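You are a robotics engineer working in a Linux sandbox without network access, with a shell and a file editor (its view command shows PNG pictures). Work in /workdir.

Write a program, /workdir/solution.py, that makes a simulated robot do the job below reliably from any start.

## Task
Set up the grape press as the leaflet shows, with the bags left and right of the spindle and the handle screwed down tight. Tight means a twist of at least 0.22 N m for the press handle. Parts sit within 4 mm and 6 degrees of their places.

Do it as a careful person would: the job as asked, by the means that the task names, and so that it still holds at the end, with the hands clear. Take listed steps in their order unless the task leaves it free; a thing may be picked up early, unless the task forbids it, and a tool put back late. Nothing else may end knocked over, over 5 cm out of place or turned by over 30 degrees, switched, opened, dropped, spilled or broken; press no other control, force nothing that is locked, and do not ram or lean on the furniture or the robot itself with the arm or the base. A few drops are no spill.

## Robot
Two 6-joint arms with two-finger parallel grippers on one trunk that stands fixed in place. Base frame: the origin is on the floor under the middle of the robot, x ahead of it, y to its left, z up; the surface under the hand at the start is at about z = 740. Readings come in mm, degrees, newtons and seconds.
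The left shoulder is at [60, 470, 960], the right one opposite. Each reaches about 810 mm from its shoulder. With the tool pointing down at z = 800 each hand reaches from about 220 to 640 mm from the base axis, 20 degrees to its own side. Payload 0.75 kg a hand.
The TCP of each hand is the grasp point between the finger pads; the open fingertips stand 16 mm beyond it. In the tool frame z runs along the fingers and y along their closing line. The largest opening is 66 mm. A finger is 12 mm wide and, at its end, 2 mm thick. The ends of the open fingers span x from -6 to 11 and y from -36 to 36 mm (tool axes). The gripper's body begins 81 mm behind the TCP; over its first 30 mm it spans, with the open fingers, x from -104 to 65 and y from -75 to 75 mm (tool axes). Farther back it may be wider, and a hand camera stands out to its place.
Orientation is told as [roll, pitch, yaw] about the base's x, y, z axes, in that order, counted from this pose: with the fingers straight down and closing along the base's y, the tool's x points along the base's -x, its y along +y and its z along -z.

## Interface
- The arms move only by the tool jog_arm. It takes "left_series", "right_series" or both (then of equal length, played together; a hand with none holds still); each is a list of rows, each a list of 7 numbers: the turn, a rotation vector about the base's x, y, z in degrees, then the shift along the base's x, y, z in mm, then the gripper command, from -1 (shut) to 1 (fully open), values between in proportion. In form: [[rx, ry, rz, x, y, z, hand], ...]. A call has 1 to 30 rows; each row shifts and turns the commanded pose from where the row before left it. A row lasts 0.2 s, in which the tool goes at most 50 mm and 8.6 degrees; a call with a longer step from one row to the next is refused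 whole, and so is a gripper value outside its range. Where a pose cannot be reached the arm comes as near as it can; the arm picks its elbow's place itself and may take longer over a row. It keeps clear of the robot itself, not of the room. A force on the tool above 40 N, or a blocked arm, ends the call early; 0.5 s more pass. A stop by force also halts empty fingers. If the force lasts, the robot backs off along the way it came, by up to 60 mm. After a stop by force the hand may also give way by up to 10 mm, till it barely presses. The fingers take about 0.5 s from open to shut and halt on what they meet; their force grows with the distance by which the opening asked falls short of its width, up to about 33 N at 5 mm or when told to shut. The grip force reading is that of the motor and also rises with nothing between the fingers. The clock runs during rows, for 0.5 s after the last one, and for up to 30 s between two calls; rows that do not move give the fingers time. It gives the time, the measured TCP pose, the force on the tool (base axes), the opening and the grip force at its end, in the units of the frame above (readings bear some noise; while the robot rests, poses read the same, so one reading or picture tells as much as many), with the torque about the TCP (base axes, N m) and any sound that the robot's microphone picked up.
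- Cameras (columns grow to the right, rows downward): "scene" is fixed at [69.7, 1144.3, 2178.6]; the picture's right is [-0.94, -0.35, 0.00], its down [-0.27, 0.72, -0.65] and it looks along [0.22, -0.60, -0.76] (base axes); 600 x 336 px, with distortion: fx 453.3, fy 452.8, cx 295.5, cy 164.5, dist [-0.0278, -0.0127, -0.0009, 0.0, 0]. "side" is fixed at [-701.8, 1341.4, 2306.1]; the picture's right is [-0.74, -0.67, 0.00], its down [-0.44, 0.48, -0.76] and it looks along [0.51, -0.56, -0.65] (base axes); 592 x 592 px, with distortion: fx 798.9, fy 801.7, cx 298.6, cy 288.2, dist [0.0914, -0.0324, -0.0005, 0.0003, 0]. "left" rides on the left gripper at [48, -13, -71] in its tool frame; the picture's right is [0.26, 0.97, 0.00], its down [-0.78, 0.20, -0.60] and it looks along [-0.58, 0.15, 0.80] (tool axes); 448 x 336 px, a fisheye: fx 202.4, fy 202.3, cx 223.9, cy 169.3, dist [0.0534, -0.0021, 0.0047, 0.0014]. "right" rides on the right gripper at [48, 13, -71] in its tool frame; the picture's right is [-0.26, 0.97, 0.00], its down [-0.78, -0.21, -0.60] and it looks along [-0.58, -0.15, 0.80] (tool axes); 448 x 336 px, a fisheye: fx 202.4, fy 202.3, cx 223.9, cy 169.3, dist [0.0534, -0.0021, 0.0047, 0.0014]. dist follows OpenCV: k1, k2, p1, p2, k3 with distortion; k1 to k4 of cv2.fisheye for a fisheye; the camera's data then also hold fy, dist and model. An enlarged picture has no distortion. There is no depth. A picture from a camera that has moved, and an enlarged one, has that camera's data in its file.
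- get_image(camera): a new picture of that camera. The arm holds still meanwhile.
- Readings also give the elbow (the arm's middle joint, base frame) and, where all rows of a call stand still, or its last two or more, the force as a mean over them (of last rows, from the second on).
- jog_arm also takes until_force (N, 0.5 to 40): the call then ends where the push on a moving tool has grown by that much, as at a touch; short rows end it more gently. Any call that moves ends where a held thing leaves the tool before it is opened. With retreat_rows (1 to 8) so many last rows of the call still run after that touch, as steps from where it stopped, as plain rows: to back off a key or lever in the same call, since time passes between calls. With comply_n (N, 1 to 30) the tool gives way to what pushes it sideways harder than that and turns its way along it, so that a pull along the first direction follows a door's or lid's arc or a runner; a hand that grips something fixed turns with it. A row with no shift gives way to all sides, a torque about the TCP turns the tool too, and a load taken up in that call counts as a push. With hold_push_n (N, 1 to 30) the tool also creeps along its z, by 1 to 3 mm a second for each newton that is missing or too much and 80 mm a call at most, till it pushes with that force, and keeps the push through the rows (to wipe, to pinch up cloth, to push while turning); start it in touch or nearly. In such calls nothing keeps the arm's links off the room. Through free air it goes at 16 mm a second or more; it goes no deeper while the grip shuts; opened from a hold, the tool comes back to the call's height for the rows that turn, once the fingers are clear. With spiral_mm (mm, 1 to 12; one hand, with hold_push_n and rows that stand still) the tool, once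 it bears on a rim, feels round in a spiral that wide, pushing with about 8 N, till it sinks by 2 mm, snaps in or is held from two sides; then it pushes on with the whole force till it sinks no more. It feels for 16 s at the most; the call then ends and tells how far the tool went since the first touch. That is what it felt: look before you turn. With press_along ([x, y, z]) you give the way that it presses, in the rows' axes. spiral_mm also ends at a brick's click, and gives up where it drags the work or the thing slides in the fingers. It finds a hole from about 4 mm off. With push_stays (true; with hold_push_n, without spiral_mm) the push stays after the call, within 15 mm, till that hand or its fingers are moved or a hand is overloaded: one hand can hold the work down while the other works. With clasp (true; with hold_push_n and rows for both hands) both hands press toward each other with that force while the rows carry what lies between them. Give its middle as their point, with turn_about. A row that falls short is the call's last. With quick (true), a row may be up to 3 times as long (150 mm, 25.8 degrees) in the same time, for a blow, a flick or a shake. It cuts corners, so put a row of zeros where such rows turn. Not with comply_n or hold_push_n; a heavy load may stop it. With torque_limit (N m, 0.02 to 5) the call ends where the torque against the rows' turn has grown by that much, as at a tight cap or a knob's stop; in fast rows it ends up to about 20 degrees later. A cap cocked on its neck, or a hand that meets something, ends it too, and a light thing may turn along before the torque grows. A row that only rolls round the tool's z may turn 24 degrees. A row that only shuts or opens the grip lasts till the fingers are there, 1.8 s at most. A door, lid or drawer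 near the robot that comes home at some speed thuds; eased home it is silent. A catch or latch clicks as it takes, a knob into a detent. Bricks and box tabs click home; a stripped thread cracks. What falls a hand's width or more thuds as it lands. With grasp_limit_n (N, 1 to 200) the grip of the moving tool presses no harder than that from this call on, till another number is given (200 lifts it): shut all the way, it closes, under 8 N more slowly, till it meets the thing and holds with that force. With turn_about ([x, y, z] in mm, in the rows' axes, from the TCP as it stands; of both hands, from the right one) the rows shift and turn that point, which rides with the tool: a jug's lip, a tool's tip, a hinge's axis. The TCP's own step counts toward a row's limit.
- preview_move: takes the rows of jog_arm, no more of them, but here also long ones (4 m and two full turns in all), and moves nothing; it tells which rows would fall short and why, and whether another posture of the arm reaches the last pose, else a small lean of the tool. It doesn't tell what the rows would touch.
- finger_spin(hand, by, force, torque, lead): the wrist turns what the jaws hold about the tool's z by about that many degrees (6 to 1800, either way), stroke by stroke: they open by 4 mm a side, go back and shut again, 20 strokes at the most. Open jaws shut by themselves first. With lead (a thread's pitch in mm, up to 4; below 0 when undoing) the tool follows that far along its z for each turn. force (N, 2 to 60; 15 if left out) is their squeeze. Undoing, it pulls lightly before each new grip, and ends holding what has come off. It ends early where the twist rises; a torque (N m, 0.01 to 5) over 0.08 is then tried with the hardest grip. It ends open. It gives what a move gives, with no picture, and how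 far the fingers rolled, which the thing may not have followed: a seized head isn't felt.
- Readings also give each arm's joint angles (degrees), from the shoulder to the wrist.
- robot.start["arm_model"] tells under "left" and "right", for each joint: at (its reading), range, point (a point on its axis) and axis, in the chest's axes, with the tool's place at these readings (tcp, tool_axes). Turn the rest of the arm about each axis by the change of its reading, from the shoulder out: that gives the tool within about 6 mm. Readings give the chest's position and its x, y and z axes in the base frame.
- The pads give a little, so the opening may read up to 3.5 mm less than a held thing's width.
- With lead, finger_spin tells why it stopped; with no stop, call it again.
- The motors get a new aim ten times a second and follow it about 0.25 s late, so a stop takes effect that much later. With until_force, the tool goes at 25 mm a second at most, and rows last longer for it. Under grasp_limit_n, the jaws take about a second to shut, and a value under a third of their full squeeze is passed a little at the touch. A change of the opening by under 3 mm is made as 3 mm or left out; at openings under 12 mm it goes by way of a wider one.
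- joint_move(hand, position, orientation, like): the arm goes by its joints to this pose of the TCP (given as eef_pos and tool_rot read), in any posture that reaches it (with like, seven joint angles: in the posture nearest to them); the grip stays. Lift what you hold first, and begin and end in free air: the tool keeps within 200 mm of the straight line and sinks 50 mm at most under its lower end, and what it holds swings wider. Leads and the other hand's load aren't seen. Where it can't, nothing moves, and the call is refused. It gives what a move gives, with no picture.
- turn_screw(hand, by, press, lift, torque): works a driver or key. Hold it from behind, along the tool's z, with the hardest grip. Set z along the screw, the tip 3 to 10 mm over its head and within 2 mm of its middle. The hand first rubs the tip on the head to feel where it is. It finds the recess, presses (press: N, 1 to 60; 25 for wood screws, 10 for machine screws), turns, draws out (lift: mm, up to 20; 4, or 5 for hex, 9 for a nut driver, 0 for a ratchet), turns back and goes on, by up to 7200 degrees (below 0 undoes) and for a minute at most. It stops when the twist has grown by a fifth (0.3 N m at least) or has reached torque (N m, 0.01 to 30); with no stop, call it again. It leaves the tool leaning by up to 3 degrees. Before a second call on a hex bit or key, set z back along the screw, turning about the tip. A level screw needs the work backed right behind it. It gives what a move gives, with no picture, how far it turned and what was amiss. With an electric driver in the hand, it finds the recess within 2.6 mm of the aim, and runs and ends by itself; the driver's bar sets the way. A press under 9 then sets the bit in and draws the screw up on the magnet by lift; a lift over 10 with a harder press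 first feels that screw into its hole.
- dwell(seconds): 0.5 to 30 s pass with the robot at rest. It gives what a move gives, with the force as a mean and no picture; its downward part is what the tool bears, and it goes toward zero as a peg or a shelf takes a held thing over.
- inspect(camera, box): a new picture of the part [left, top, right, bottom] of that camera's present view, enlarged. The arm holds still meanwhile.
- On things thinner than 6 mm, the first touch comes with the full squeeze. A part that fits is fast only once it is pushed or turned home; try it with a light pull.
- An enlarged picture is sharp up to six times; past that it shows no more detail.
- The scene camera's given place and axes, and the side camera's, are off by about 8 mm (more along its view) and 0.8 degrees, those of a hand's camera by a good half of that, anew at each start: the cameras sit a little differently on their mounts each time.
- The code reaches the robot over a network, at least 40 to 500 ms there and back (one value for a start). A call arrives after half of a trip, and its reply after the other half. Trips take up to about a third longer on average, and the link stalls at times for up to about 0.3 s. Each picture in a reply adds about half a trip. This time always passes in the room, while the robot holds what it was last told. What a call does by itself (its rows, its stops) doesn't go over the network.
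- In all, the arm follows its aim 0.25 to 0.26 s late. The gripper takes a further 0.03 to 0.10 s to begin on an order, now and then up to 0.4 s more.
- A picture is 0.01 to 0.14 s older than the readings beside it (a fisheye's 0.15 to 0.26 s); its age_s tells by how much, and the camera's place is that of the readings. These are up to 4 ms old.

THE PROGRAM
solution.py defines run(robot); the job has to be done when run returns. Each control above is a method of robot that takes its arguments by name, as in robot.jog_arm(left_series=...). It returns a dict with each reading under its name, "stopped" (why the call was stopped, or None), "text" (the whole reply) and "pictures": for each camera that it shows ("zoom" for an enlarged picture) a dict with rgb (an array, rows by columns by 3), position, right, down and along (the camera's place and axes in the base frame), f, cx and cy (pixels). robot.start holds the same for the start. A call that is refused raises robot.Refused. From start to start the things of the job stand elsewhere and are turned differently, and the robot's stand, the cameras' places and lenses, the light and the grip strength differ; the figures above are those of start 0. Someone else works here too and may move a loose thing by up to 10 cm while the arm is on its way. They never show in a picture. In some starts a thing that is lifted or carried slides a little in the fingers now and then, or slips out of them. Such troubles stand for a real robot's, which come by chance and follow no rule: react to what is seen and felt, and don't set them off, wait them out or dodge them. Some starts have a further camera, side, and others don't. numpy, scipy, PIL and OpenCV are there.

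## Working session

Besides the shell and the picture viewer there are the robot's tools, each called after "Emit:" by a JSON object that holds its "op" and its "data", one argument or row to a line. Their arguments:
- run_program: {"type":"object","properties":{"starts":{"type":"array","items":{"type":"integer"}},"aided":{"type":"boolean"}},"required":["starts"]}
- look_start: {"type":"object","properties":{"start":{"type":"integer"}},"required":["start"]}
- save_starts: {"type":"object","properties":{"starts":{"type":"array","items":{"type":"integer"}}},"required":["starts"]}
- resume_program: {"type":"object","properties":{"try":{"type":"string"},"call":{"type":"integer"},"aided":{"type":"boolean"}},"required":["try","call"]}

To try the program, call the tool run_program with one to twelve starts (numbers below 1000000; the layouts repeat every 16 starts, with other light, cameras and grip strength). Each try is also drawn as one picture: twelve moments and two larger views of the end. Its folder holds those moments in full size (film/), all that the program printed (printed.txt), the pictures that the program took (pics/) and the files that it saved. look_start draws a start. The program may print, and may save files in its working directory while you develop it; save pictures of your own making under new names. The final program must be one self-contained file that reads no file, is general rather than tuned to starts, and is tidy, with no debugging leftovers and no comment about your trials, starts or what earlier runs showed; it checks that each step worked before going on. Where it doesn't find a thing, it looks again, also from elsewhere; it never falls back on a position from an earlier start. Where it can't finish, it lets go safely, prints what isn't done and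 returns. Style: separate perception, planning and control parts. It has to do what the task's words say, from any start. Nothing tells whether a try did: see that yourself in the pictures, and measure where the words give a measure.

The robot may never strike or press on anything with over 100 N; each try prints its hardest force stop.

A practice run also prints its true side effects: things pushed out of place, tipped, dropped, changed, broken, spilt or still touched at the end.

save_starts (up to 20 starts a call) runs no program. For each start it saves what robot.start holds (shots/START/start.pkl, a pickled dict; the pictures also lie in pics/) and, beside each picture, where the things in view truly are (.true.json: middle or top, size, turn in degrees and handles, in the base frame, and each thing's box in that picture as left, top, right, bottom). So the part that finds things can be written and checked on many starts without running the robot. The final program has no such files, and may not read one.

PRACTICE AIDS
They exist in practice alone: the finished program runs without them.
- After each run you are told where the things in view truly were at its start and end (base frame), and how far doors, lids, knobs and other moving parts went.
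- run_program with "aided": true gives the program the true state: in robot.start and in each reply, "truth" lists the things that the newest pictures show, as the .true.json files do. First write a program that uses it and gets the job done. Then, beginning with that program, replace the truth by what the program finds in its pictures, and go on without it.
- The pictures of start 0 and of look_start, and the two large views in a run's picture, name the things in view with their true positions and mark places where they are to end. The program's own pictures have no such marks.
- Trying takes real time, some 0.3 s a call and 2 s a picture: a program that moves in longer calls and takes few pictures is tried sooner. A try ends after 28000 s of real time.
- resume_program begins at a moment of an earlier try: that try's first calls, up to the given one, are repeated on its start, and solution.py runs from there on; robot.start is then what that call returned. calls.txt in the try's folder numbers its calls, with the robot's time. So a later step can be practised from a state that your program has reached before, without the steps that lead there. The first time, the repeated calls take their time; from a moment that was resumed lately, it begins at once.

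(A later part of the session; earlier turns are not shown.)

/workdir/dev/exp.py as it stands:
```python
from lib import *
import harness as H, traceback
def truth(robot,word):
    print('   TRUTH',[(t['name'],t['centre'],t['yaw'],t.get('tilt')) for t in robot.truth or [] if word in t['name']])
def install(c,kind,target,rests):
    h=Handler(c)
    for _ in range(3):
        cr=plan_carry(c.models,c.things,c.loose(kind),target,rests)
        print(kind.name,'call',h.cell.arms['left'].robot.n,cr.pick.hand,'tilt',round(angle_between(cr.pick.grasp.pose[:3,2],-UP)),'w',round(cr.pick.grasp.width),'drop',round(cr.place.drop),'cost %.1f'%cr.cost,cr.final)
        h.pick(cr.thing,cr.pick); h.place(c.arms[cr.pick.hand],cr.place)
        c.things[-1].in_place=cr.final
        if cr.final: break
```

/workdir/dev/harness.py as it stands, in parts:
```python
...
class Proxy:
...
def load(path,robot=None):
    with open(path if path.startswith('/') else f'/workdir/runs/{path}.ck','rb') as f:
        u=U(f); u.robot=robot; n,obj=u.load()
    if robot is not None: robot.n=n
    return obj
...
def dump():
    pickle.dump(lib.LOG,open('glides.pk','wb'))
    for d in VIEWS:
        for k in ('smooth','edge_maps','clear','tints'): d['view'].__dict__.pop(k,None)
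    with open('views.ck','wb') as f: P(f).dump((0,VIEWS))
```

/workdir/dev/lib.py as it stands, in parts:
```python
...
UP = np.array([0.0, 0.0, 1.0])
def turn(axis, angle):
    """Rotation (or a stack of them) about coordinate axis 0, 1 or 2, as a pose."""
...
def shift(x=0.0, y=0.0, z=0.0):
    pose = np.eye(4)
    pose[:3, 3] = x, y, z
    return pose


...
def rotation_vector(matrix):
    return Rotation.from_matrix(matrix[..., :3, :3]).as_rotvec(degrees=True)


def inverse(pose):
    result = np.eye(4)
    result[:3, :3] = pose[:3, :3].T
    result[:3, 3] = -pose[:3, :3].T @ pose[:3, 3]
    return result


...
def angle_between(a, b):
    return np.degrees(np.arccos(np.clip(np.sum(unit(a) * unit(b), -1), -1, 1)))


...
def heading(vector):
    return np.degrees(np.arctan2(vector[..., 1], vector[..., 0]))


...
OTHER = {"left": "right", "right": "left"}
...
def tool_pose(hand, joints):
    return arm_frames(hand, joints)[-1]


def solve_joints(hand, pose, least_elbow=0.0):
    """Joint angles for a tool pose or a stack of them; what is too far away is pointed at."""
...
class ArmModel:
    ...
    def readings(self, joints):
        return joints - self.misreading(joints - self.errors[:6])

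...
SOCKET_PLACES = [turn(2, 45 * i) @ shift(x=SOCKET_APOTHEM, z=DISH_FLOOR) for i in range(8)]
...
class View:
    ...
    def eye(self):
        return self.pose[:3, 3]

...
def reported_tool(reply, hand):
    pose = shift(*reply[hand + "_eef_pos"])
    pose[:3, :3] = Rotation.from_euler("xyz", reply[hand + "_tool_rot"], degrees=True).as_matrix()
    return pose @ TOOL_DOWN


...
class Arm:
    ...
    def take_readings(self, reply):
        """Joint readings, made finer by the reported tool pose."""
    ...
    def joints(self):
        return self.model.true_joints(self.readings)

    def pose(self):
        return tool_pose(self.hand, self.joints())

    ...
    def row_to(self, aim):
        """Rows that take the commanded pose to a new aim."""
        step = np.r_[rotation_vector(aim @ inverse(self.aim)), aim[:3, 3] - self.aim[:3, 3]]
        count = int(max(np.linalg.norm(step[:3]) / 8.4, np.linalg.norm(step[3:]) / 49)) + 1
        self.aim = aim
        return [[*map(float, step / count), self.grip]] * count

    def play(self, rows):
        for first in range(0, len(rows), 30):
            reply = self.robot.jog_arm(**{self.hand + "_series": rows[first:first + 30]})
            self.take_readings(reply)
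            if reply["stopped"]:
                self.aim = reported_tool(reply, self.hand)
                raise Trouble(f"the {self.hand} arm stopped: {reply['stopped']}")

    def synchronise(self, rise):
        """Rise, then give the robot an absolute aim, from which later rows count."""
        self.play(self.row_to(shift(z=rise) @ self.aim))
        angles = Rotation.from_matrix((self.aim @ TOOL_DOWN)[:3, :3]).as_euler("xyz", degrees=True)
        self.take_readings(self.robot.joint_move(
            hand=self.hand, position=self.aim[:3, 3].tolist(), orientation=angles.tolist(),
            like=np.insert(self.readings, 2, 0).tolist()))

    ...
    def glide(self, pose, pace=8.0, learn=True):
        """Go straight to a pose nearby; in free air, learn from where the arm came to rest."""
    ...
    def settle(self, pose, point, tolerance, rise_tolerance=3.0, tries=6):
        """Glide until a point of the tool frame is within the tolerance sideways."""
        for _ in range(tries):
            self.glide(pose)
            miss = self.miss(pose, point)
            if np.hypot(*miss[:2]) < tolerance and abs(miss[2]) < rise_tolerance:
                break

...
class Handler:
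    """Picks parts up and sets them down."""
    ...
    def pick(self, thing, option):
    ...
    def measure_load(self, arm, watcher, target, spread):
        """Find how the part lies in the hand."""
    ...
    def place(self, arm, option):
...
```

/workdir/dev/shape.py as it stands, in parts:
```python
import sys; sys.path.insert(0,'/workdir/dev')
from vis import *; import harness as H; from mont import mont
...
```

View /workdir/start0/pics/000_scene.png

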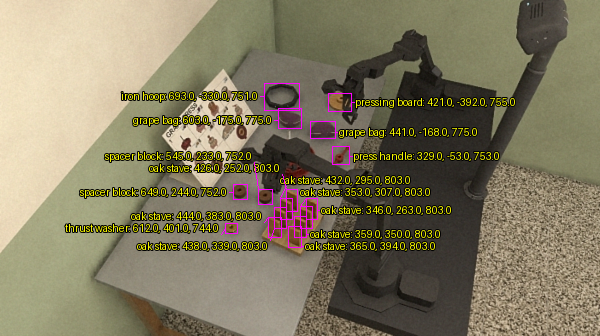

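```bash
cd /workdir; ls view | head -50; ls runs/016_start9 runs/014_start9; cat runs/016_start9/printed.txt | head -70; tail -5 runs/016_start9/calls.txt
```

```text
a.png
b.png
c.png
runs/014_start9:
bags.ck
calls.txt
film
film.png
pics
printed.txt
solution.py
views.ck

runs/016_start9:
calls.txt
entry.ck
film
film.png
glides.pk
pics
printed.txt
solution.py
views.ck
   close stave share 0.94 n 187 d [0.9 2.  1.7] [-0.1  0.1 -0.3] doubt [0.1 0.1 0.1 0.1 0.1 0.4]
   close stave share 0.87 n 145 d [-0.2 -0.   0. ] [-0.  0.  0.] doubt [0.3 0.1 0.1 0.1 0.3 0.3]
   at grasp [ 0.  -0.   0.3]
   shut 8.9 33.3 for 10 [-0.1  0.2 -0.2]
   hover 81 entry 20
   anchor right share 0.97 n 83 d [ 0.4 -0.1  0.5] [ 0.  0. -0.] doubt [0.1 0.1 0.1 0.1 0.2 0.6]
   anchor left share 0.83 n 110 d [0.3 0.1 1. ] [ 0.  -0.1 -0. ] doubt [0.1 0.1 0.1 0.2 0.5 0.5]
   held stave share 0.94 n 310 d [-0.7  1.  -1.2] [ 0.4  0.4 -0.1] doubt [0.1 0.2 0.1 0.1 0.1 0.1]
   down 63 [ 0.5  0.5 -0.6]
   down 44 [-0.4  0.4 -0.1]
   down 26 [-0.3  0.6  1.6]
   anchor right share 0.94 n 60 d [ 0.9 -0.2  0.5] [ 0. -0.  0.] doubt [0.1 0.1 0.1 0.1 0.1 0.5]
   anchor left share 0.87 n 82 d [ 0.4 -0.1  1. ] [ 0.  -0.1 -0. ] doubt [0.1 0.1 0.1 0.2 0.4 0.5]
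   held stave share 0.72 n 225 d [-0.8 -0.2 -0.8] [ 0.5  0.4 -0. ] doubt [0.1 0.2 0.1 0.2 0.1 0.1]
   entry [-0.1  0.  -1.3]
checkpoint entry call 270 time 434.7
0 out [-0.2 -0.8 22.4] [ 2.3 -0.2 19.8] [ 2.6 -0.  19.8] [ 4.1  0.  19.7] -0.5
1 IN  [-2.  -1.1 22.9] [-1.1 -0.7 22.3] [-1.9 -0.5 16.6] -0.0
2 out [ 0.9  1.5 19.9] [ 2.1  2.  19.9] [ 2.3  2.3 19.8] [ 3.   2.4 19.7] -0.4
3 out [ 5.1  2.2 25.4] [ 2.7  2.  22.8] [ 2.9  2.  19.6] [ 4.2  2.5 19.4] -0.4
4 out [-0.3  2.6 20.5] [-0.4  2.7 19.5] [-0.1  2.9 19.4] [ 1.2  3.3 19.2] -0.2
5 out [ 0.9 -2.4 19.4] [ 1.5 -1.8 19.4] [ 1.6 -1.7 19.2] [ 2.5  0.6 18.9] -0.6
6 out [ 1.3 -3.8 19.5] [ 1.1 -1.7 18.9] [ 1.4 -1.  19. ] [ 2.3  1.5 18.3] -0.2
7 out [ 3.6 -0.7 23.9] [ 2.7 -1.4 20.1] [ 2.9 -1.  20. ] [ 4.4 -0.3 19.5] -0.5
8 out [ 0.4 -0.6 21.2] [ 0.4 -0.2 21. ] [ 0.2  1.  18.2] [ 1.1  2.  17.9] 0.0
9 IN  [ 0.3 -0.3 21.1] [-0.1 -0.3 17.5] [ 0.4  0.3 17.5] [ 1.4  1.8 17.3] -0.2
10 out [ 0.2 -1.3 23.2] [ 1.  -1.1 23.3] [ 1.  -0.5 20.3] [ 2.2  0.6 20. ] -0.2
11 IN  [-0.3 -0.1 20.4] [-0.5  1.4 16.7] 0.1
   anchor right share 0.86 n 56 d [ 0.7 -0.1  0.6] [ 0. -0.  0.] doubt [0.1 0.1 0.1 0.1 0.1 0.5]
   anchor left share 0.90 n 82 d [ 0.2 -0.   0.9] [ 0.  -0.1 -0. ] doubt [0.1 0.1 0.1 0.2 0.4 0.5]
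   held stave share 0.62 n 194 d [-2.1 -3.1  1. ] [-2.1  1.2  0.1] doubt [0.1 0.3 0.2 0.2 0.1 0.1]
12 out [-0.6 -0.2 21. ] [-0.2  0.1 20.9] [ 0.6  0.8 20.9] [ 1.8  1.6 20.7] -0.0
13 out [ 3.2  1.6 21.8] [ 3.2  2.3 20.9] [ 3.9  3.6 20.6] [ 5.1  4.1 20.5] -0.6
14 out [ 1.5  0.7 20.9] [ 1.5  0.8 20.8] [ 4.2  2.7 20.4] [ 4.2  3.  20.4] -0.9
15 out [ 2.1 -0.5 21.2] [ 2.7 -0.  20.7] [ 3.5  1.3 20.5] [ 4.5  1.6 20.4] -0.7
16 out [ 3.2  3.  25.9] [-1.5  1.2 20.7] [ 0.5  3.2 20.4] [ 0.4  3.3 20.2] 0.1
17 out [-1.  -0.6 20.8] [ 0.2  0.7 21.3] [ 1.3  1.1 20.5] [ 3.   1.8 20.2] -0.2
18 out [ 0.4  0.9 21.8] [ 0.5  1.  20.9] [ 0.9  2.  20.4] [ 1.4  3.3 20.4] -0.0
19 out [ 1.5 -0.5 22.1] [ 1.4  0.3 20.4] [ 3.1  1.2 20.2] [ 3.9  1.5 20.2] -1.0
20 out [ 1.1 -0.9 20.3] [ 1.2 -0.5 20.1] [ 1.3 -0.3 20.1] [ 2.3 -0.2 19.8] -0.7
21 out [-0.9 -0.5 20.1] [-1.9 -0.5 20.5] [ 2.5  1.1 20.1] [ 3.3  1.6 19.7] -0.5
22 out [-0.5  2.3 19.7] [-0.2  2.7 19.6] [ 1.   3.4 19.8] [ 1.9  3.7 19.7] -0.5
23 out [ 1.8  0.3 23.7] [ 0.3  1.4 19.6] [ 0.9  1.6 19.5] [ 1.1  2.1 19.5] -0.4
   anchor right share 0.89 n 50 d [ 0.4 -0.   0.5] [ 0. -0.  0.] doubt [0.1 0.1 0.1 0.1 0.1 0.5]
   anchor left share 0.90 n 87 d [0.3 0.  0.9] [ 0.  -0.1 -0. ] doubt [0.1 0.1 0.1 0.2 0.4 0.5]
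   held stave share 0.98 n 312 d [ 2.9 -4.3  1.7] [-2.5 -1.5 -0.1] doubt [0.1 0.2 0.1 0.1 0.  0.1]
24 out [-2.3  1.7 20.5] [-1.5  1.6 20.3] [-1.   1.8 20.2] [-0.2  2.4 20. ] -1.1
25 IN  [ 1.4 -0.9 19.9] [-0.5 -0.4 16.2] -0.1
26 IN  [-1.4 -1.7 19.5] [-1.4 -1.4 15.5] 0.1
27 IN  [-0.6 -0.9 22.8] [-1.6 -0.8 20. ] [-1.3 -2.5 14.1] -0.2
28 out [ 1.1  0.9 21.6] [ 1.3  1.1 20.2] [ 1.9  1.8 19.9] [ 2.7  2.1 19.6] -0.9
29 IN  [-2.6 -1.2 20.6] [-1.4 -0.6 20.5] [-0.8 -1.2 16.3] 0.1
30 IN  [-1.9 -2.  21.5] [-0.4 -0.5 20.9] [ 0.2  0.  20. ] [-0.6 -1.  14.9] 0.0
31 IN  [-1.7  0.3 22.4] [-1.6  0.4 19.7] [-1.3  0.4 19.5] [ 0.2  0.1 15.2] -0.1
32 IN  [-0.3  0.5 22.7] [-0.8  0.2 21.7] [-0.5 -0.  15.5] -0.2
33 out [ 0.4  2.  23.9] [-0.1  2.9 21. ] [ 0.3  3.8 20.1] [ 1.2  4.  20. ] -0.4
34 IN  [-0.4 -1.3 18.3] [-0.6 -1.3 14.3] 0.0
35 out [ 2.5  2.2 20.2] [ 3.   2.5 20.2] [ 3.5  2.9 20.2] [ 4.4  3.6 20.1] -0.7
   anchor right share 0.84 n 38 d [ 0.7 -0.3  0.5] [ 0. -0.  0.] doubt [0.1 0.1 0.1 0.1 0.3 0.7]
   anchor left share 0.90 n 81 d [0.3 0.  1. ] [ 0.  -0.1 -0. ] doubt [0.1 0.1 0.1 0.2 0.4 0.5]
   held stave share 0.95 n 303 d [-0.6 -0.2  0.6] [-0.   0.3 -0. ] doubt [0.1 0.1 0.1 0.1 0.  0.1]
511 692.4 s jog_arm
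512 693.5 s dwell
513 693.6 s inspect
514 694.9 s dwell
515 695.0 s inspect
```

```bash
cd /workdir; cat > solution.py <<'EOF'
import sys,time
sys.path.insert(0, '/workdir/dev')
from exp import *
def run(robot):
    robot=H.Proxy(robot)
    try:
        c,cr=H.load('016_start9/entry',robot); h=Handler(c)
        target=c.base@SOCKET_PLACES[0]
        arm=c.arms[cr.pick.hand]; w=c.arms[OTHER[arm.hand]]; T=cr.place.part_pose
        print('tilt',angle_between(cr.pick.grasp.pose[:3,2],-UP),arm.joints().round())
        rng=np.random.default_rng(1); foot=arm.load.pose[:3,3]
        where=lambda:(inverse(target)@arm.pose()@arm.load.pose)
        for k,o in enumerate([(1.5,0),(-3,0),(-.8,2),(1,-3),(-.8,-.6)]):
            tool=lambda z:shift(o[0],o[1],z)@T@inverse(arm.load.pose)
            arm.glide(tool(27),learn=False); arm.settle(tool(23),foot,1,2,tries=3)
            print(k,o,'at',where()[:3,3].round(1),'t',robot.time)
            r=robot.jog_arm(**{arm.hand+'_series':[[0,0,0,0,0,0,-1.]]*10},hold_push_n=6,spiral_mm=4,press_along=[0,0,-1])
            arm.take_readings(r)
            print('   ->',where()[:3,3].round(1),rotation_vector(where()@turn(2,round(heading(where()[:3,0])/180)*180)).round(1),'t',robot.time,'stopped',r['stopped'],'|',r['text'][:420].replace('\n',' '))
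            z=where()[2,3]
            arm.play([[0,0,0,0,0,(30-z)/4+1,-1.]]*4)
            print('   up',where()[:3,3].round(1))
            arm.aim=reported_tool(arm.reply,arm.hand); arm.synchronise(10)
            arm.settle(tool(27),foot,2,3,tries=2)
            h.measure_load(arm,w,T,[.7,1.5,.7,1,1,1]); foot=arm.load.pose[:3,3]
    except Exception: traceback.print_exc()
    finally: H.dump()
EOF
```

```text
(no output)
```

Emit:
{"op": "resume_program", "data": {
  "try": "016_start9",
  "call": 270,
  "aided": true
}}

```text
start 9: the program ran to its end; ended at 552 s after 59 calls; force stops 0; side effects: gp stave4 is still touched; picture: runs/017_start9/film.png
truly, at the start (base frame, mm): oak stave middle [338.0, 201.0, 803.0], turned -91.0 degrees; oak stave middle [337.0, 157.0, 803.0], turned -91.0 degrees; oak stave middle [335.0, 113.0, 803.0], turned -91.0 degrees; oak stave middle [334.0, 69.0, 803.0], turned -91.0 degrees; oak stave middle [418.0, 199.0, 803.0], turned -91.0 degrees; oak stave middle [417.0, 155.0, 803.0], turned -91.0 degrees; oak stave middle [415.0, 111.0, 803.0], turned -91.0 degrees; oak stave middle [414.0, 67.0, 803.0], turned -91.0 degrees; iron hoop middle [612.0, -571.0, 751.0], turned -156.0 degrees; grape bag middle [433.0, -377.0, 775.0], turned 127.0 degrees; grape bag middle [545.0, -377.0, 775.0], turned -16.0 degrees; pressing board middle [406.0, -519.0, 755.0], turned -78.0 degrees; spacer block middle [625.0, 249.0, 752.0], turned 61.0 degrees; spacer block middle [400.0, 281.0, 752.0], turned -90.0 degrees; thrust washer middle [559.0, 107.0, 744.0], turned -54.0 degrees; press handle middle [311.0, -102.0, 753.0], turned 99.0 degrees
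truly, at the end (base frame, mm): oak stave middle [338.0, 201.0, 803.0], turned -91.0 degrees; oak stave middle [337.0, 157.0, 803.0], turned -91.0 degrees; oak stave middle [335.0, 113.0, 803.0], turned -91.0 degrees; oak stave middle [578.0, -152.0, 865.0], turned 1.0 degrees; oak stave middle [418.0, 199.0, 803.0], turned -91.0 degrees; oak stave middle [417.0, 155.0, 803.0], turned -91.0 degrees; oak stave middle [415.0, 111.0, 803.0], turned -91.0 degrees; oak stave middle [414.0, 67.0, 803.0], turned -91.0 degrees; iron hoop middle [612.0, -571.0, 751.0], turned -156.0 degrees; grape bag middle [511.0, -179.0, 815.0], turned -90.0 degrees; grape bag middle [514.0, -118.0, 815.0], turned 88.0 degrees; pressing board middle [406.0, -519.0, 755.0], turned -78.0 degrees; spacer block middle [625.0, 249.0, 752.0], turned 61.0 degrees; spacer block middle [400.0, 281.0, 752.0], turned -90.0 degrees; thrust washer middle [559.0, 107.0, 744.0], turned -54.0 degrees; press handle middle [311.0, -102.0, 753.0], turned 99.0 degrees
.4] left_tool_rot: [-67.6, 29.6, 17.3] left_force: [-0.8, 0.4, 0.5] left_mean force: [-0.12, 0.08, 0.19] left_moment: [0.02, 0.02, -0.02] left_grip_width: 65.9 left_finger_force: 0.1 left_joint angles: [34.5, 57.8, 0.0, 55.9, 85.3, 46.3, 17.0] left_elbow: [294.9, 307.9, 1070.1] right_eef_pos: [576.4, -156.9, 885.0] right_tool_rot: [1.6, 30.6, -91.4] right_force: [-5.6, -1
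   up [-1.6  0.4 17.2]
   anchor right share 0.95 n 59 d [ 0.4 -0.2  0.2] [-0. -0.  0.] doubt [0.1 0.1 0.1 0.1 0.1 0.5]
   anchor left share 0.89 n 81 d [0.1 0.  0.8] [ 0.  -0.1 -0. ] doubt [0.1 0.1 0.1 0.2 0.4 0.5]
   held stave share 0.97 n 314 d [ 0.9 -0.  -0.2] [-0.1 -0.5 -0. ] doubt [0.1 0.1 0.1 0.1 0.  0.1]
3 (1, -3) at [ 1.  -2.1 23.4] t 509.7
   -> [ 3.2  8.8 16. ] [ 1.2  0.1 -0.7] t 524.2 stopped stopped in row 10 (right hand): it sank and bears again, or is held from two sides; the commanded pose is now the measured one | time_s: 524.2 left_eef_pos: [540.7, -34.7, 883.2] left_tool_rot: [-67.6, 29.6, 17.3] left_force: [0.6, 0.7, 0.2] left_mean force: [-0.12, 0.06, 0.12] left_moment: [0.0, 0.05, 0.01] left_grip_width: 65.9 left_finger_force: 0.1 left_joint angles: [34.5, 57.8, 0.0, 55.9, 85.3, 46.3, 17.0] left_elbow: [294.9, 307.9, 1070.1] right_eef_pos: [579.8, -150.9, 899.8] right_tool_rot: [0.3, 31.0, -92.1] right_force: [6.2, 2.0, 3
   up [ 0.6  8.  24. ]
   anchor right share 0.91 n 58 d [ 0.6 -0.1  0.4] [ 0. -0.  0.] doubt [0.1 0.1 0.1 0.1 0.1 0.5]
   anchor left share 0.91 n 87 d [ 0.1 -0.   0.9] [ 0.  -0.1 -0. ] doubt [0.1 0.1 0.1 0.2 0.4 0.5]
   held stave share 0.49 n 152 d [-2.2 -6.5  1.4] [-3.3  1.1 -0.9] doubt [0.1 0.3 0.2 0.2 0.1 0.2]
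4 (-0.8, -0.6) at [-0.6 -1.  23. ] t 534.9
   -> [ 2.1 -3.  18.1] [ 2.6 -1.2  0.7] t 543.0 stopped None | time_s: 543.0 left_eef_pos: [540.7, -34.7, 883.2] left_tool_rot: [-67.6, 29.6, 17.3] left_force: [-1.3, 0.7, 0.2] left_mean force: [-0.01, 0.03, -0.02] left_moment: [-0.02, -0.04, -0.02] left_grip_width: 65.9 left_finger_force: 0.0 left_joint angles: [34.5, 57.8, 0.0, 55.9, 85.3, 46.3, 17.0] left_elbow: [294.9, 307.9, 1070.1] right_eef_pos: [577.3, -165.1, 899.6] right_tool_rot: [3.0, 35.5, -88.2] right_force: [6.0, 
   up [  3.9 -18.   18.8]
   anchor right share 0.94 n 45 d [ 0.6 -0.3  0.3] [ 0. -0.  0.] doubt [0.1 0.1 0.1 0.1 0.2 0.5]
   anchor left share 0.88 n 86 d [ 0.1 -0.1  0.9] [ 0.  -0.1 -0. ] doubt [0.1 0.1 0.1 0.2 0.4 0.5]
   held stave share 0.93 n 302 d [ 0.8 -2.3  2.2] [-1.8 -0.3  1. ] doubt [0.1 0.2 0.1 0.1 0.  0.1]
```

```bash
cd /workdir; sed -e 's/time_s.*right_force/.../' runs/017_start9/printed.txt | grep -v anchor | cut -c1-330
```

```text
tilt 30.000000000198483 [ 22.  46.  52.  28.  72. 105.]
0 (1.5, 0) at [ 0.9 -0.2 23. ] t 436.9
   -> [10.7  3.4 17.9] [ 1.4 -1.  -1.1] t 454.7 stopped None | ...: [5.3, 1.
   up [ 5.8 -2.1 18.7]
   held stave share 0.73 n 237 d [ 0.1 -0.5  2.5] [ 0.1  0.1 -0. ] doubt [0.1 0.2 0.1 0.2 0.1 0.1]
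1 (-3, 0) at [-2.6 -0.5 24.1] t 465.0
   -> [ 1.4  2.2 -1.4] [ 1.7 -1.5 -0.3] t 484.9 stopped None | ...: [-13.9, 
   up [-2.4 -0.8 13. ]
   held stave share 0.95 n 300 d [ 0.8 -0.5  2.5] [-0.6 -0.4 -0.1] doubt [0.1 0.2 0.1 0.1 0.  0.1]
2 (-0.8, 2) at [-1.1  2.8 21.1] t 494.3
   -> [0.8 2.3 1.3] [ 0.9 -0.5 -0.7] t 499.5 stopped stopped in row 10 (right hand): it sank and bears again, or is held from two sides; the commanded pose is now the measured one | ...: [-5.6, -1
   up [-1.6  0.4 17.2]
   held stave share 0.97 n 314 d [ 0.9 -0.  -0.2] [-0.1 -0.5 -0. ] doubt [0.1 0.1 0.1 0.1 0.  0.1]
3 (1, -3) at [ 1.  -2.1 23.4] t 509.7
   -> [ 3.2  8.8 16. ] [ 1.2  0.1 -0.7] t 524.2 stopped stopped in row 10 (right hand): it sank and bears again, or is held from two sides; the commanded pose is now the measured one | ...: [6.2, 2.0, 3
   up [ 0.6  8.  24. ]
   held stave share 0.49 n 152 d [-2.2 -6.5  1.4] [-3.3  1.1 -0.9] doubt [0.1 0.3 0.2 0.2 0.1 0.2]
4 (-0.8, -0.6) at [-0.6 -1.  23. ] t 534.9
   -> [ 2.1 -3.  18.1] [ 2.6 -1.2  0.7] t 543.0 stopped None | ...: [6.0, 
   up [  3.9 -18.   18.8]
   held stave share 0.93 n 302 d [ 0.8 -2.3  2.2] [-1.8 -0.3  1. ] doubt [0.1 0.2 0.1 0.1 0.  0.1]
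```

```bash
cd /workdir; cat > /tmp/g.py <<'EOF'
import pickle,numpy as np
np.set_printoptions(suppress=True,linewidth=220,precision=2,sign=' ',floatmode='fixed')
L=pickle.load(open('/workdir/runs/016_start9/glides.pk','rb'))
for a,b in list(zip(L,L[1:]))[14:60]:
    print(b['n'],'daim',b['aim']-a['aim'],'dread',b['readings']-a['readings'],'err',b['readings']-b['aim'])
EOF
python3 /tmp/g.py
```

```text
273 daim [-0.02  0.05  0.19  0.04 -0.65 -0.36] dread [ 0.00 -0.01  0.03 -0.00 -0.05 -0.00] err [-0.18  0.41  1.38  0.13  0.01 -0.14]
274 daim [ 0.00  0.10  0.99  0.06 -0.35 -0.20] dread [-0.04  0.06  0.45  0.19 -0.93 -0.60] err [-0.22  0.37  0.84  0.26 -0.58 -0.54]
275 daim [-0.00  0.13  0.34  0.08 -0.41 -0.24] dread [ 0.01 -0.01  0.02 -0.01 -0.08  0.00] err [-0.21  0.24  0.52  0.18 -0.25 -0.30]
276 daim [ 0.00  0.13  0.33  0.08 -0.41 -0.23] dread [-0.11 -0.08  0.28  0.21 -0.51  0.08] err [-0.32  0.02  0.46  0.30 -0.35  0.01]
277 daim [-0.00 -2.90 -0.27 -0.25  1.73  0.95] dread [ 0.04 -0.70  0.02 -0.31  1.61  0.50] err [-0.28  2.23  0.76  0.25 -0.47 -0.43]
278 daim [ 0.00  0.12  0.36  0.07 -0.76 -0.40] dread [-0.01 -0.14  0.59 -0.10 -0.70 -0.10] err [-0.28  1.98  0.99  0.07 -0.40 -0.13]
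279 daim [ 0.05  0.15  0.16  0.43 -0.22 -0.35] dread [ 0.10 -0.01  0.22  0.30 -0.22 -0.61] err [-0.24  1.82  1.05 -0.06 -0.40 -0.39]
280 daim [ 0.00  0.11  0.29  0.06 -0.34 -0.20] dread [ 0.01 -0.01  0.16  0.03 -0.33 -0.19] err [-0.22  1.70  0.92 -0.09 -0.39 -0.38]
281 daim [-0.00  1.74  0.33  0.08 -0.41 -0.24] dread [ 0.02  0.36  0.44  0.17 -0.54 -0.11] err [-0.21  0.32  1.03  0.00 -0.52 -0.25]
282 daim [ 0.22  0.75 -4.24 -0.77  2.68  1.75] dread [ 0.20  0.63 -3.24 -0.58  2.34  1.41] err [-0.23  0.20  2.02  0.19 -0.86 -0.59]
283 daim [-0.00  0.11  0.38  0.07 -0.77 -0.24] dread [-0.02  0.47 -0.59 -0.02  0.04 -0.01] err [-0.25  0.56  1.06  0.10 -0.06 -0.36]
284 daim [-0.01 -0.02  1.41  0.06 -0.56 -0.19] dread [ 0.02  0.06  0.93 -0.00 -0.71 -0.09] err [-0.23  0.64  0.57  0.04 -0.21 -0.27]
285 daim [-0.00  0.10  0.30  0.06 -0.35 -0.36] dread [-0.08 -0.05  0.18  0.23 -0.39 -0.08] err [-0.31  0.49  0.46  0.21 -0.25  0.01]
286 daim [ 0.00  0.12  0.35  0.07 -0.42 -0.24] dread [-0.04 -0.21  0.49  0.20 -0.41 -0.30] err [-0.34  0.16  0.59  0.33 -0.24 -0.06]
287 daim [-0.00  0.13  0.34  0.08 -0.41 -0.23] dread [-0.02 -0.13  0.31  0.09 -0.38 -0.11] err [-0.36 -0.10  0.56  0.34 -0.21  0.07]
288 daim [-0.04 -0.85 -1.80 -0.30  2.08  1.10] dread [ 0.01 -0.04 -0.39 -0.32  1.49  0.49] err [-0.32  0.70  1.98  0.32 -0.80 -0.54]
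289 daim [ 0.00  0.11  0.38  0.07 -0.43 -0.24] dread [-0.00  0.00 -0.02  0.02 -0.12  0.00] err [-0.32  0.60  1.58  0.27 -0.49 -0.30]
290 daim [ 0.04 -0.06 -0.25 -0.12  0.01 -0.05] dread [ 0.06 -0.00 -0.01 -0.12 -0.02 -0.10] err [-0.31  0.65  1.82  0.27 -0.52 -0.35]
291 daim [ 0.01  0.04  0.06  0.03 -0.67 -0.18] dread [ 0.02 -0.01 -0.67 -0.09 -0.57 -0.19] err [-0.30  0.61  1.09  0.16 -0.42 -0.36]
292 daim [-0.00  0.10  1.00  0.36 -0.35 -0.20] dread [ 0.05  0.06  0.33  0.03  0.06 -0.21] err [-0.24  0.57  0.43 -0.18 -0.01 -0.37]
293 daim [-0.14  0.13  0.35  0.08 -0.41 -0.40] dread [-0.13  0.03  0.65  0.37 -0.67 -0.31] err [-0.23  0.48  0.74  0.12 -0.26 -0.29]
294 daim [ 0.14  0.13  0.33  0.08 -0.41 -0.23] dread [-0.07 -0.08  0.29  0.23 -0.51  0.01] err [-0.44  0.26  0.69  0.27 -0.36 -0.05]
295 daim [ 0.09 -0.54 -2.40 -0.66  2.27  1.35] dread [ 0.27 -0.10 -1.76 -0.92  2.24  1.02] err [-0.26  0.70  1.33  0.01 -0.39 -0.38]
296 daim [-0.00  0.11  1.08  0.37 -0.77 -0.24] dread [ 0.04  0.09  0.16  0.02 -0.45  0.00] err [-0.22  0.68  0.41 -0.34 -0.07 -0.14]
297 daim [-0.20 -0.03  0.43  0.20 -0.07 -0.14] dread [-0.01 -0.01  0.33  0.37 -0.06 -0.02] err [-0.03  0.71  0.31 -0.17 -0.06 -0.03]
298 daim [-0.05  0.07  0.50  0.00 -0.38 -0.48] dread [-0.01  0.05  0.81  0.10 -0.61 -0.70] err [ 0.01  0.69  0.63 -0.07 -0.28 -0.25]
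299 daim [-0.00  0.10  0.30  0.06 -0.35 -0.20] dread [-0.19 -0.02  0.38  0.50 -0.30 -0.01] err [-0.19  0.57  0.71  0.37 -0.24 -0.06]
300 daim [ 0.14  0.12  0.35 -0.22 -0.41 -0.24] dread [ 0.01 -0.01  0.02  0.00 -0.08 -0.08] err [-0.32  0.44  0.39  0.59  0.10  0.10]
301 daim [ 0.00  0.13  0.33  0.08 -0.41 -0.23] dread [-0.02 -0.14  0.35  0.11 -0.53 -0.21] err [-0.33  0.17  0.41  0.63 -0.03  0.12]
302 daim [-0.54 -0.67 -2.14 -0.27  2.39  0.85] dread [-0.08 -0.08 -0.88 -0.70  1.82  0.09] err [ 0.13  0.77  1.67  0.19 -0.60 -0.64]
303 daim [ 0.00  0.11  0.37  0.07 -0.77 -0.24] dread [-0.05  0.00 -0.21 -0.00 -0.02  0.01] err [ 0.07  0.66  1.09  0.12  0.15 -0.39]
304 daim [-0.09  0.02  0.00 -0.01 -0.16  0.21] dread [-0.08  0.02 -0.08  0.01 -0.40  0.01] err [ 0.07  0.66  1.01  0.14 -0.09 -0.59]
305 daim [-0.03  0.11  1.06  0.05 -0.22  0.01] dread [-0.01  0.05  0.87 -0.02 -0.57 -0.02] err [ 0.09  0.60  0.82  0.07 -0.44 -0.61]
306 daim [-0.00  0.10  0.30  0.06 -0.35 -0.20] dread [-0.00 -0.04  0.14  0.10 -0.29  0.10] err [ 0.09  0.45  0.66  0.11 -0.39 -0.32]
307 daim [ 0.00  0.13  0.34  0.07 -0.41 -0.40] dread [ 0.00  0.04 -0.04  0.01 -0.00  0.00] err [ 0.09  0.36  0.28  0.05  0.02  0.08]
308 daim [-0.00  0.13  0.33  0.38 -0.41 -0.23] dread [-0.04 -0.08  0.43  0.60 -0.69 -0.20] err [ 0.05  0.15  0.38  0.27 -0.26  0.11]
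309 daim [ 0.01 -0.50 -2.46 -0.65  2.33  1.29] dread [-0.03 -0.04 -1.23 -0.80  2.04  0.70] err [ 0.02  0.62  1.60  0.13 -0.55 -0.48]
310 daim [ 0.00  0.11  0.37  0.07 -0.77 -0.40] dread [-0.00 -0.01 -0.17 -0.00 -0.16 -0.29] err [ 0.01  0.50  1.06  0.05  0.05 -0.38]
311 daim [ 0.03  0.21  0.99  0.12 -0.42 -0.17] dread [ 0.01  0.07  0.91 -0.09 -0.87 -0.11] err [-0.01  0.36  0.98 -0.16 -0.40 -0.31]
312 daim [-0.00  0.10 -0.40  0.36 -0.35 -0.20] dread [-0.01  0.21 -0.13  0.49 -0.04 -0.20] err [-0.02  0.48  1.26 -0.03 -0.10 -0.32]
313 daim [ 0.00  0.13  0.34  0.07 -0.41 -0.24] dread [ 0.00  0.01  0.00  0.11 -0.09 -0.09] err [-0.02  0.36  0.91  0.00  0.22 -0.16]
314 daim [ 0.00  0.13  1.03 -0.22 -0.41 -0.23] dread [-0.02  0.02  0.31  0.59 -0.61 -0.41] err [-0.04  0.25  0.19  0.81  0.02 -0.34]
315 daim [ 0.21 -2.25 -2.21 -0.35  2.20  1.30] dread [ 0.12 -0.53 -0.37 -0.80  1.43  0.81] err [-0.13  1.97  2.03  0.36 -0.74 -0.83]
316 daim [-0.00  1.72  0.37  0.07 -0.43 -0.24] dread [ 0.01  0.10 -0.31 -0.18  0.20  0.09] err [-0.13  0.35  1.35  0.10 -0.11 -0.50]
317 daim [ 0.01  0.14 -0.21 -0.02 -0.48 -0.02] dread [-0.00  0.18 -0.21 -0.01 -0.50  0.00] err [-0.14  0.38  1.34  0.11 -0.13 -0.47]
318 daim [ 0.01  0.11  0.24  0.05 -0.14 -0.38] dread [ 0.01  0.02 -0.00 -0.00 -0.30 -0.02] err [-0.15  0.29  1.09  0.06 -0.30 -0.11]
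```

```bash
cd /workdir; cat > solution.py <<'EOF'
import sys,time
sys.path.insert(0, '/workdir/dev')
from exp import *
np.set_printoptions(suppress=True,linewidth=220,precision=2,sign=' ',floatmode='fixed')
def run(robot):
    robot=H.Proxy(robot)
    try:
        c,cr=H.load('016_start9/entry',robot); h=Handler(c)
        arm=c.arms[cr.pick.hand]
        arm.glide(shift(z=45)@arm.pose(),learn=False)
        q=solve_joints(arm.hand,arm.aim); r0=arm.readings.copy(); q0=q.copy()
        def step(d,n=2,tag=''):
            nonlocal q
            q=q+d; rows=arm.row_to(tool_pose(arm.hand,q)); rows+=arm.row_to(arm.aim)*(n-1); arm.play(rows)
            print(tag,'aim',q-q0,'read',arm.readings-r0,'err',arm.readings-q)
        for k in range(4): step(np.zeros(6),tag='zero')
        for j in (1,2,0,4):
            for s in [1]*7+[-1]*7: step(np.eye(6)[j]*s*(0.3 if j else .15),tag='j%d'%j)
        for k in range(3): step(np.zeros(6),tag='zero')
    except Exception: traceback.print_exc()
    finally: H.dump()
EOF
```

```text
(no output)
```

Emit:
{"op": "resume_program", "data": {
  "try": "016_start9",
  "call": 270,
  "aided": true
}}

```text
start 9: the program ran to its end; ended at 503 s after 64 calls; force stops 0; side effects: gp stave4 is still touched; picture: runs/018_start9/film.png
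truly, at the start (base frame, mm): oak stave middle [338.0, 201.0, 803.0], turned -91.0 degrees; oak stave middle [337.0, 157.0, 803.0], turned -91.0 degrees; oak stave middle [335.0, 113.0, 803.0], turned -91.0 degrees; oak stave middle [334.0, 69.0, 803.0], turned -91.0 degrees; oak stave middle [418.0, 199.0, 803.0], turned -91.0 degrees; oak stave middle [417.0, 155.0, 803.0], turned -91.0 degrees; oak stave middle [415.0, 111.0, 803.0], turned -91.0 degrees; oak stave middle [414.0, 67.0, 803.0], turned -91.0 degrees; iron hoop middle [612.0, -571.0, 751.0], turned -156.0 degrees; grape bag middle [433.0, -377.0, 775.0], turned 127.0 degrees; grape bag middle [545.0, -377.0, 775.0], turned -16.0 degrees; pressing board middle [406.0, -519.0, 755.0], turned -78.0 degrees; spacer block middle [625.0, 249.0, 752.0], turned 61.0 degrees; spacer block middle [400.0, 281.0, 752.0], turned -90.0 degrees; thrust washer middle [559.0, 107.0, 744.0], turned -54.0 degrees; press handle middle [311.0, -102.0, 753.0], turned 99.0 degrees
truly, at the end (base frame, mm): oak stave middle [338.0, 201.0, 803.0], turned -91.0 degrees; oak stave middle [337.0, 157.0, 803.0], turned -91.0 degrees; oak stave middle [335.0, 113.0, 803.0], turned -91.0 degrees; oak stave middle [576.0, -149.0, 914.0], turned 0.0 degrees; oak stave middle [418.0, 199.0, 803.0], turned -91.0 degrees; oak stave middle [417.0, 155.0, 803.0], turned -91.0 degrees; oak stave middle [415.0, 111.0, 803.0], turned -91.0 degrees; oak stave middle [414.0, 67.0, 803.0], turned -91.0 degrees; iron hoop middle [612.0, -571.0, 751.0], turned -156.0 degrees; grape bag middle [511.0, -179.0, 815.0], turned -90.0 degrees; grape bag middle [514.0, -118.0, 815.0], turned 88.0 degrees; pressing board middle [406.0, -519.0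, 755.0], turned -78.0 degrees; spacer block middle [625.0, 249.0, 752.0], turned 61.0 degrees; spacer block middle [400.0, 281.0, 752.0], turned -90.0 degrees; thrust washer middle [559.0, 107.0, 744.0], turned -54.0 degrees; press handle middle [311.0, -102.0, 753.0], turned 99.0 degrees
1.05 -0.23 -0.33 -0.42]
j0 aim [ 0.15  0.00  0.00  0.00  0.00  0.00] read [ 0.52 -0.72 -0.53 -0.28  0.09  0.01] err [ 0.20  1.33  1.25 -0.21 -0.54 -0.40]
j0 aim [ 0.00  0.00  0.00  0.00  0.00  0.00] read [ 0.26 -0.81 -0.32 -0.18 -0.02 -0.00] err [ 0.08  1.24  1.45 -0.11 -0.64 -0.41]
j4 aim [ 0.00  0.00  0.00  0.00  0.30  0.00] read [ 0.28 -0.82 -0.30 -0.18  0.22 -0.10] err [ 0.10  1.22  1.48 -0.10 -0.71 -0.50]
j4 aim [ 0.00  0.00  0.00  0.00  0.60  0.00] read [ 0.27 -0.85 -0.31 -0.18  0.51 -0.10] err [ 0.09  1.20  1.47 -0.11 -0.71 -0.50]
j4 aim [ 0.00  0.00  0.00  0.00  0.90  0.00] read [ 0.24 -0.86 -0.31 -0.18  0.92 -0.10] err [ 0.07  1.19  1.47 -0.10 -0.60 -0.51]
j4 aim [ 0.00  0.00  0.00  0.00  1.20  0.00] read [ 0.24 -0.86 -0.33 -0.19  1.02 -0.10] err [ 0.06  1.18  1.45 -0.11 -0.81 -0.50]
j4 aim [ 0.00  0.00  0.00  0.00  1.50  0.00] read [ 0.25 -0.84 -0.13 -0.18  1.09 -0.10] err [ 0.07  1.21  1.65 -0.11 -1.03 -0.50]
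j4 aim [ 0.00  0.00  0.00  0.00  1.80  0.00] read [ 0.22 -0.91 -0.34 -0.18  2.06 -0.10] err [ 0.05  1.13  1.44 -0.11 -0.36 -0.50]
j4 aim [ 0.00  0.00  0.00  0.00  2.10  0.00] read [ 0.24 -0.90 -0.41 -0.18  2.38 -0.09] err [ 0.07  1.14  1.37 -0.11 -0.34 -0.49]
j4 aim [ 0.00  0.00  0.00  0.00  1.80  0.00] read [ 0.24 -0.92 -0.62 -0.19  2.49 -0.08] err [ 0.06  1.12  1.16 -0.12  0.07 -0.49]
j4 aim [ 0.00  0.00  0.00  0.00  1.50  0.00] read [ 0.23 -0.92 -0.50 -0.20  1.82 -0.10] err [ 0.05  1.12  1.28 -0.12 -0.30 -0.50]
j4 aim [ 0.00  0.00  0.00  0.00  1.20  0.00] read [ 0.23 -0.94 -0.51 -0.20  1.81  0.00] err [ 0.05  1.11  1.27 -0.13 -0.01 -0.40]
j4 aim [ 0.00  0.00  0.00  0.00  0.90  0.00] read [ 0.22 -0.93 -0.55 -0.18  1.16  0.00] err [ 0.05  1.12  1.23 -0.11 -0.36 -0.40]
j4 aim [ 0.00  0.00  0.00  0.00  0.60  0.00] read [ 0.23 -0.95 -0.71 -0.20  1.22  0.10] err [ 0.05  1.10  1.07 -0.12  0.00 -0.30]
j4 aim [ 0.00  0.00  0.00  0.00  0.30  0.00] read [ 0.22 -0.91 -0.12 -0.18  0.18  0.12] err [ 0.04  1.14  1.66 -0.11 -0.74 -0.29]
j4 aim [ 0.00  0.00  0.00  0.00  0.00  0.00] read [ 0.22 -0.97 -0.04 -0.18  0.11  0.09] err [ 0.04  1.07  1.74 -0.10 -0.51 -0.31]
zero aim [ 0.00  0.00  0.00  0.00  0.00  0.00] read [ 0.21 -0.98 -0.18 -0.19  0.26  0.11] err [ 0.04  1.06  1.60 -0.12 -0.36 -0.29]
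zero aim [ 0.00  0.00  0.00  0.00  0.00  0.00] read [ 0.21 -1.00 -0.20 -0.20  0.25  0.11] err [ 0.04  1.04  1.58 -0.12 -0.38 -0.29]
zero aim [ 0.00  0.00  0.00  0.00  0.00  0.00] read [ 0.22 -0.97 -0.30 -0.20  0.25  0.10] err [ 0.04  1.07  1.48 -0.12 -0.38 -0.30]
```

```bash
cd /workdir; cat runs/018_start9/printed.txt | cut -c1-100
```

```text
zero aim [ 0.00  0.00  0.00  0.00  0.00  0.00] read [-0.00 -0.01 -0.06  0.00 -0.06  0.01] err [-0.18
zero aim [ 0.00  0.00  0.00  0.00  0.00  0.00] read [ 0.00 -0.05 -0.09 -0.02  0.03 -0.00] err [-0.18
zero aim [ 0.00  0.00  0.00  0.00  0.00  0.00] read [ 0.00 -0.11 -0.11 -0.01  0.01  0.00] err [-0.17
zero aim [ 0.00  0.00  0.00  0.00  0.00  0.00] read [ 0.03 -0.16 -0.13 -0.09  0.01 -0.00] err [-0.15
j1 aim [ 0.00  0.30  0.00  0.00  0.00  0.00] read [ 0.03 -0.14 -0.21 -0.08 -0.18 -0.19] err [-0.14  
j1 aim [ 0.00  0.60  0.00  0.00  0.00  0.00] read [ 0.03 -0.21 -0.37 -0.09  0.35  0.11] err [-0.15  
j1 aim [ 0.00  0.90  0.00  0.00  0.00  0.00] read [ 0.00 -0.20 -0.41 -0.01  0.29  0.10] err [-0.17  
j1 aim [ 0.00  1.20  0.00  0.00  0.00  0.00] read [ 0.03 -0.17 -0.16  0.01 -0.32 -0.10] err [-0.15  
j1 aim [ 0.00  1.50  0.00  0.00  0.00  0.00] read [ 0.02 -0.20 -0.41  0.00  0.39 -0.21] err [-0.16  
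j1 aim [ 0.00  1.80  0.00  0.00  0.00  0.00] read [ 0.02  0.13 -0.51  0.00  0.41 -0.19] err [-0.16  
j1 aim [ 0.00  2.10  0.00  0.00  0.00  0.00] read [ 0.01  0.22 -0.33  0.00  0.06 -0.30] err [-0.16  
j1 aim [ 0.00  1.80  0.00  0.00  0.00  0.00] read [ 0.01  0.34 -0.73 -0.01  0.51 -0.10] err [-0.17  
j1 aim [ 0.00  1.50  0.00  0.00  0.00  0.00] read [ 0.02  0.45 -0.81  0.00  0.32 -0.19] err [-0.15  
j1 aim [ 0.00  1.20  0.00  0.00  0.00  0.00] read [ 0.01  0.40 -0.74 -0.01  0.56 -0.02] err [-0.16  
j1 aim [ 0.00  0.90  0.00  0.00  0.00  0.00] read [ 0.02  0.44 -0.74  0.01  0.30 -0.20] err [-0.15  
j1 aim [ 0.00  0.60  0.00  0.00  0.00  0.00] read [ 0.03  0.38 -0.68 -0.01  0.33 -0.20] err [-0.15  
j1 aim [ 0.00  0.30  0.00  0.00  0.00  0.00] read [ 0.02  0.32 -0.62 -0.02  0.43 -0.03] err [-0.16  
j1 aim [ 0.00  0.00  0.00  0.00  0.00  0.00] read [ 0.05 -0.25 -0.44 -0.09  0.18  0.00] err [-0.13  
j2 aim [ 0.00  0.00  0.30  0.00  0.00  0.00] read [ 0.05 -0.27 -0.43 -0.07  0.12 -0.01] err [-0.12  
j2 aim [ 0.00  0.00  0.60  0.00  0.00  0.00] read [ 0.05 -0.31 -0.04 -0.28 -0.04 -0.00] err [-0.13  
j2 aim [ 0.00  0.00  0.90  0.00  0.00  0.00] read [ 0.05 -0.32 -0.03 -0.29  0.10  0.09] err [-0.13  
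j2 aim [ 0.00  0.00  1.20  0.00  0.00  0.00] read [ 0.05 -0.35  0.68 -0.28 -0.09  0.11] err [-0.12  
j2 aim [ 0.00  0.00  1.50  0.00  0.00  0.00] read [ 0.06 -0.35  0.67 -0.07  0.10 -0.11] err [-0.11  
j2 aim [ 0.00  0.00  1.80  0.00  0.00  0.00] read [ 0.06 -0.41  0.76 -0.08  0.18 -0.10] err [-0.12  
j2 aim [ 0.00  0.00  2.10  0.00  0.00  0.00] read [ 0.05 -0.41  1.59 -0.07 -0.10 -0.10] err [-0.12  
j2 aim [ 0.00  0.00  1.80  0.00  0.00  0.00] read [ 0.06 -0.46  1.39 -0.07  0.32  0.00] err [-0.11  
j2 aim [ 0.00  0.00  1.50  0.00  0.00  0.00] read [ 0.08 -0.47  0.55 -0.07  0.49  0.30] err [-0.09  
j2 aim [ 0.00  0.00  1.20  0.00  0.00  0.00] read [ 0.08 -0.48  0.40 -0.08  0.49  0.30] err [-0.10  
j2 aim [ 0.00  0.00  0.90  0.00  0.00  0.00] read [ 0.08 -0.50  0.38 -0.08  0.50  0.28] err [-0.10  
j2 aim [ 0.00  0.00  0.60  0.00  0.00  0.00] read [ 0.08 -0.57  0.38 -0.06 -0.19  0.12] err [-0.10  
j2 aim [ 0.00  0.00  0.30  0.00  0.00  0.00] read [ 0.09 -0.57  0.35 -0.06 -0.02  0.12] err [-0.09  
j2 aim [ 0.00  0.00  0.00  0.00  0.00  0.00] read [ 0.08 -0.66 -0.52 -0.07  0.51  0.31] err [-0.10  
j0 aim [ 0.15  0.00  0.00  0.00  0.00  0.00] read [ 0.08 -0.60 -0.72 -0.07  0.39 -0.01] err [-0.25  
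j0 aim [ 0.30  0.00  0.00  0.00  0.00  0.00] read [ 0.22 -0.65 -0.66 -0.09  0.36  0.00] err [-0.26  
j0 aim [ 0.45  0.00  0.00  0.00  0.00  0.00] read [ 0.36 -0.64 -0.73 -0.08  0.38  0.02] err [-0.26  
j0 aim [ 0.60  0.00  0.00  0.00  0.00  0.00] read [ 0.51 -0.66 -0.73 -0.09  0.19  0.11] err [-0.27  
j0 aim [ 0.75  0.00  0.00  0.00  0.00  0.00] read [ 0.64 -0.72 -0.67 -0.10  0.44  0.09] err [-0.28  
j0 aim [ 0.90  0.00  0.00  0.00  0.00  0.00] read [ 0.86 -0.71 -0.70 -0.09  0.41  0.10] err [-0.21  
j0 aim [ 1.05  0.00  0.00  0.00  0.00  0.00] read [ 0.98 -0.70 -0.73 -0.07  0.38  0.18] err [-0.25  
j0 aim [ 0.90  0.00  0.00  0.00  0.00  0.00] read [ 0.97 -0.71 -0.73 -0.06  0.38  0.10] err [-0.10  
j0 aim [ 0.75  0.00  0.00  0.00  0.00  0.00] read [ 0.97 -0.73 -0.72 -0.07  0.40  0.10] err [ 0.04  
j0 aim [ 0.60  0.00  0.00  0.00  0.00  0.00] read [ 0.88 -0.73 -0.76 -0.08  0.46  0.09] err [ 0.11  
j0 aim [ 0.45  0.00  0.00  0.00  0.00  0.00] read [ 0.75 -0.76 -0.73 -0.09  0.52 -0.01] err [ 0.12  
j0 aim [ 0.30  0.00  0.00  0.00  0.00  0.00] read [ 0.71 -0.75 -0.73 -0.30  0.29 -0.01] err [ 0.23  
j0 aim [ 0.15  0.00  0.00  0.00  0.00  0.00] read [ 0.52 -0.72 -0.53 -0.28  0.09  0.01] err [ 0.20  
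j0 aim [ 0.00  0.00  0.00  0.00  0.00  0.00] read [ 0.26 -0.81 -0.32 -0.18 -0.02 -0.00] err [ 0.08  
j4 aim [ 0.00  0.00  0.00  0.00  0.30  0.00] read [ 0.28 -0.82 -0.30 -0.18  0.22 -0.10] err [ 0.10  
j4 aim [ 0.00  0.00  0.00  0.00  0.60  0.00] read [ 0.27 -0.85 -0.31 -0.18  0.51 -0.10] err [ 0.09  
j4 aim [ 0.00  0.00  0.00  0.00  0.90  0.00] read [ 0.24 -0.86 -0.31 -0.18  0.92 -0.10] err [ 0.07  
j4 aim [ 0.00  0.00  0.00  0.00  1.20  0.00] read [ 0.24 -0.86 -0.33 -0.19  1.02 -0.10] err [ 0.06  
j4 aim [ 0.00  0.00  0.00  0.00  1.50  0.00] read [ 0.25 -0.84 -0.13 -0.18  1.09 -0.10] err [ 0.07  
j4 aim [ 0.00  0.00  0.00  0.00  1.80  0.00] read [ 0.22 -0.91 -0.34 -0.18  2.06 -0.10] err [ 0.05  
j4 aim [ 0.00  0.00  0.00  0.00  2.10  0.00] read [ 0.24 -0.90 -0.41 -0.18  2.38 -0.09] err [ 0.07  
j4 aim [ 0.00  0.00  0.00  0.00  1.80  0.00] read [ 0.24 -0.92 -0.62 -0.19  2.49 -0.08] err [ 0.06  
j4 aim [ 0.00  0.00  0.00  0.00  1.50  0.00] read [ 0.23 -0.92 -0.50 -0.20  1.82 -0.10] err [ 0.05  
j4 aim [ 0.00  0.00  0.00  0.00  1.20  0.00] read [ 0.23 -0.94 -0.51 -0.20  1.81  0.00] err [ 0.05  
j4 aim [ 0.00  0.00  0.00  0.00  0.90  0.00] read [ 0.22 -0.93 -0.55 -0.18  1.16  0.00] err [ 0.05  
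j4 aim [ 0.00  0.00  0.00  0.00  0.60  0.00] read [ 0.23 -0.95 -0.71 -0.20  1.22  0.10] err [ 0.05  
j4 aim [ 0.00  0.00  0.00  0.00  0.30  0.00] read [ 0.22 -0.91 -0.12 -0.18  0.18  0.12] err [ 0.04  
j4 aim [ 0.00  0.00  0.00  0.00  0.00  0.00] read [ 0.22 -0.97 -0.04 -0.18  0.11  0.09] err [ 0.04  
zero aim [ 0.00  0.00  0.00  0.00  0.00  0.00] read [ 0.21 -0.98 -0.18 -0.19  0.26  0.11] err [ 0.04
zero aim [ 0.00  0.00  0.00  0.00  0.00  0.00] read [ 0.21 -1.00 -0.20 -0.20  0.25  0.11] err [ 0.04
zero aim [ 0.00  0.00  0.00  0.00  0.00  0.00] read [ 0.22 -0.97 -0.30 -0.20  0.25  0.10] err [ 0.04
```

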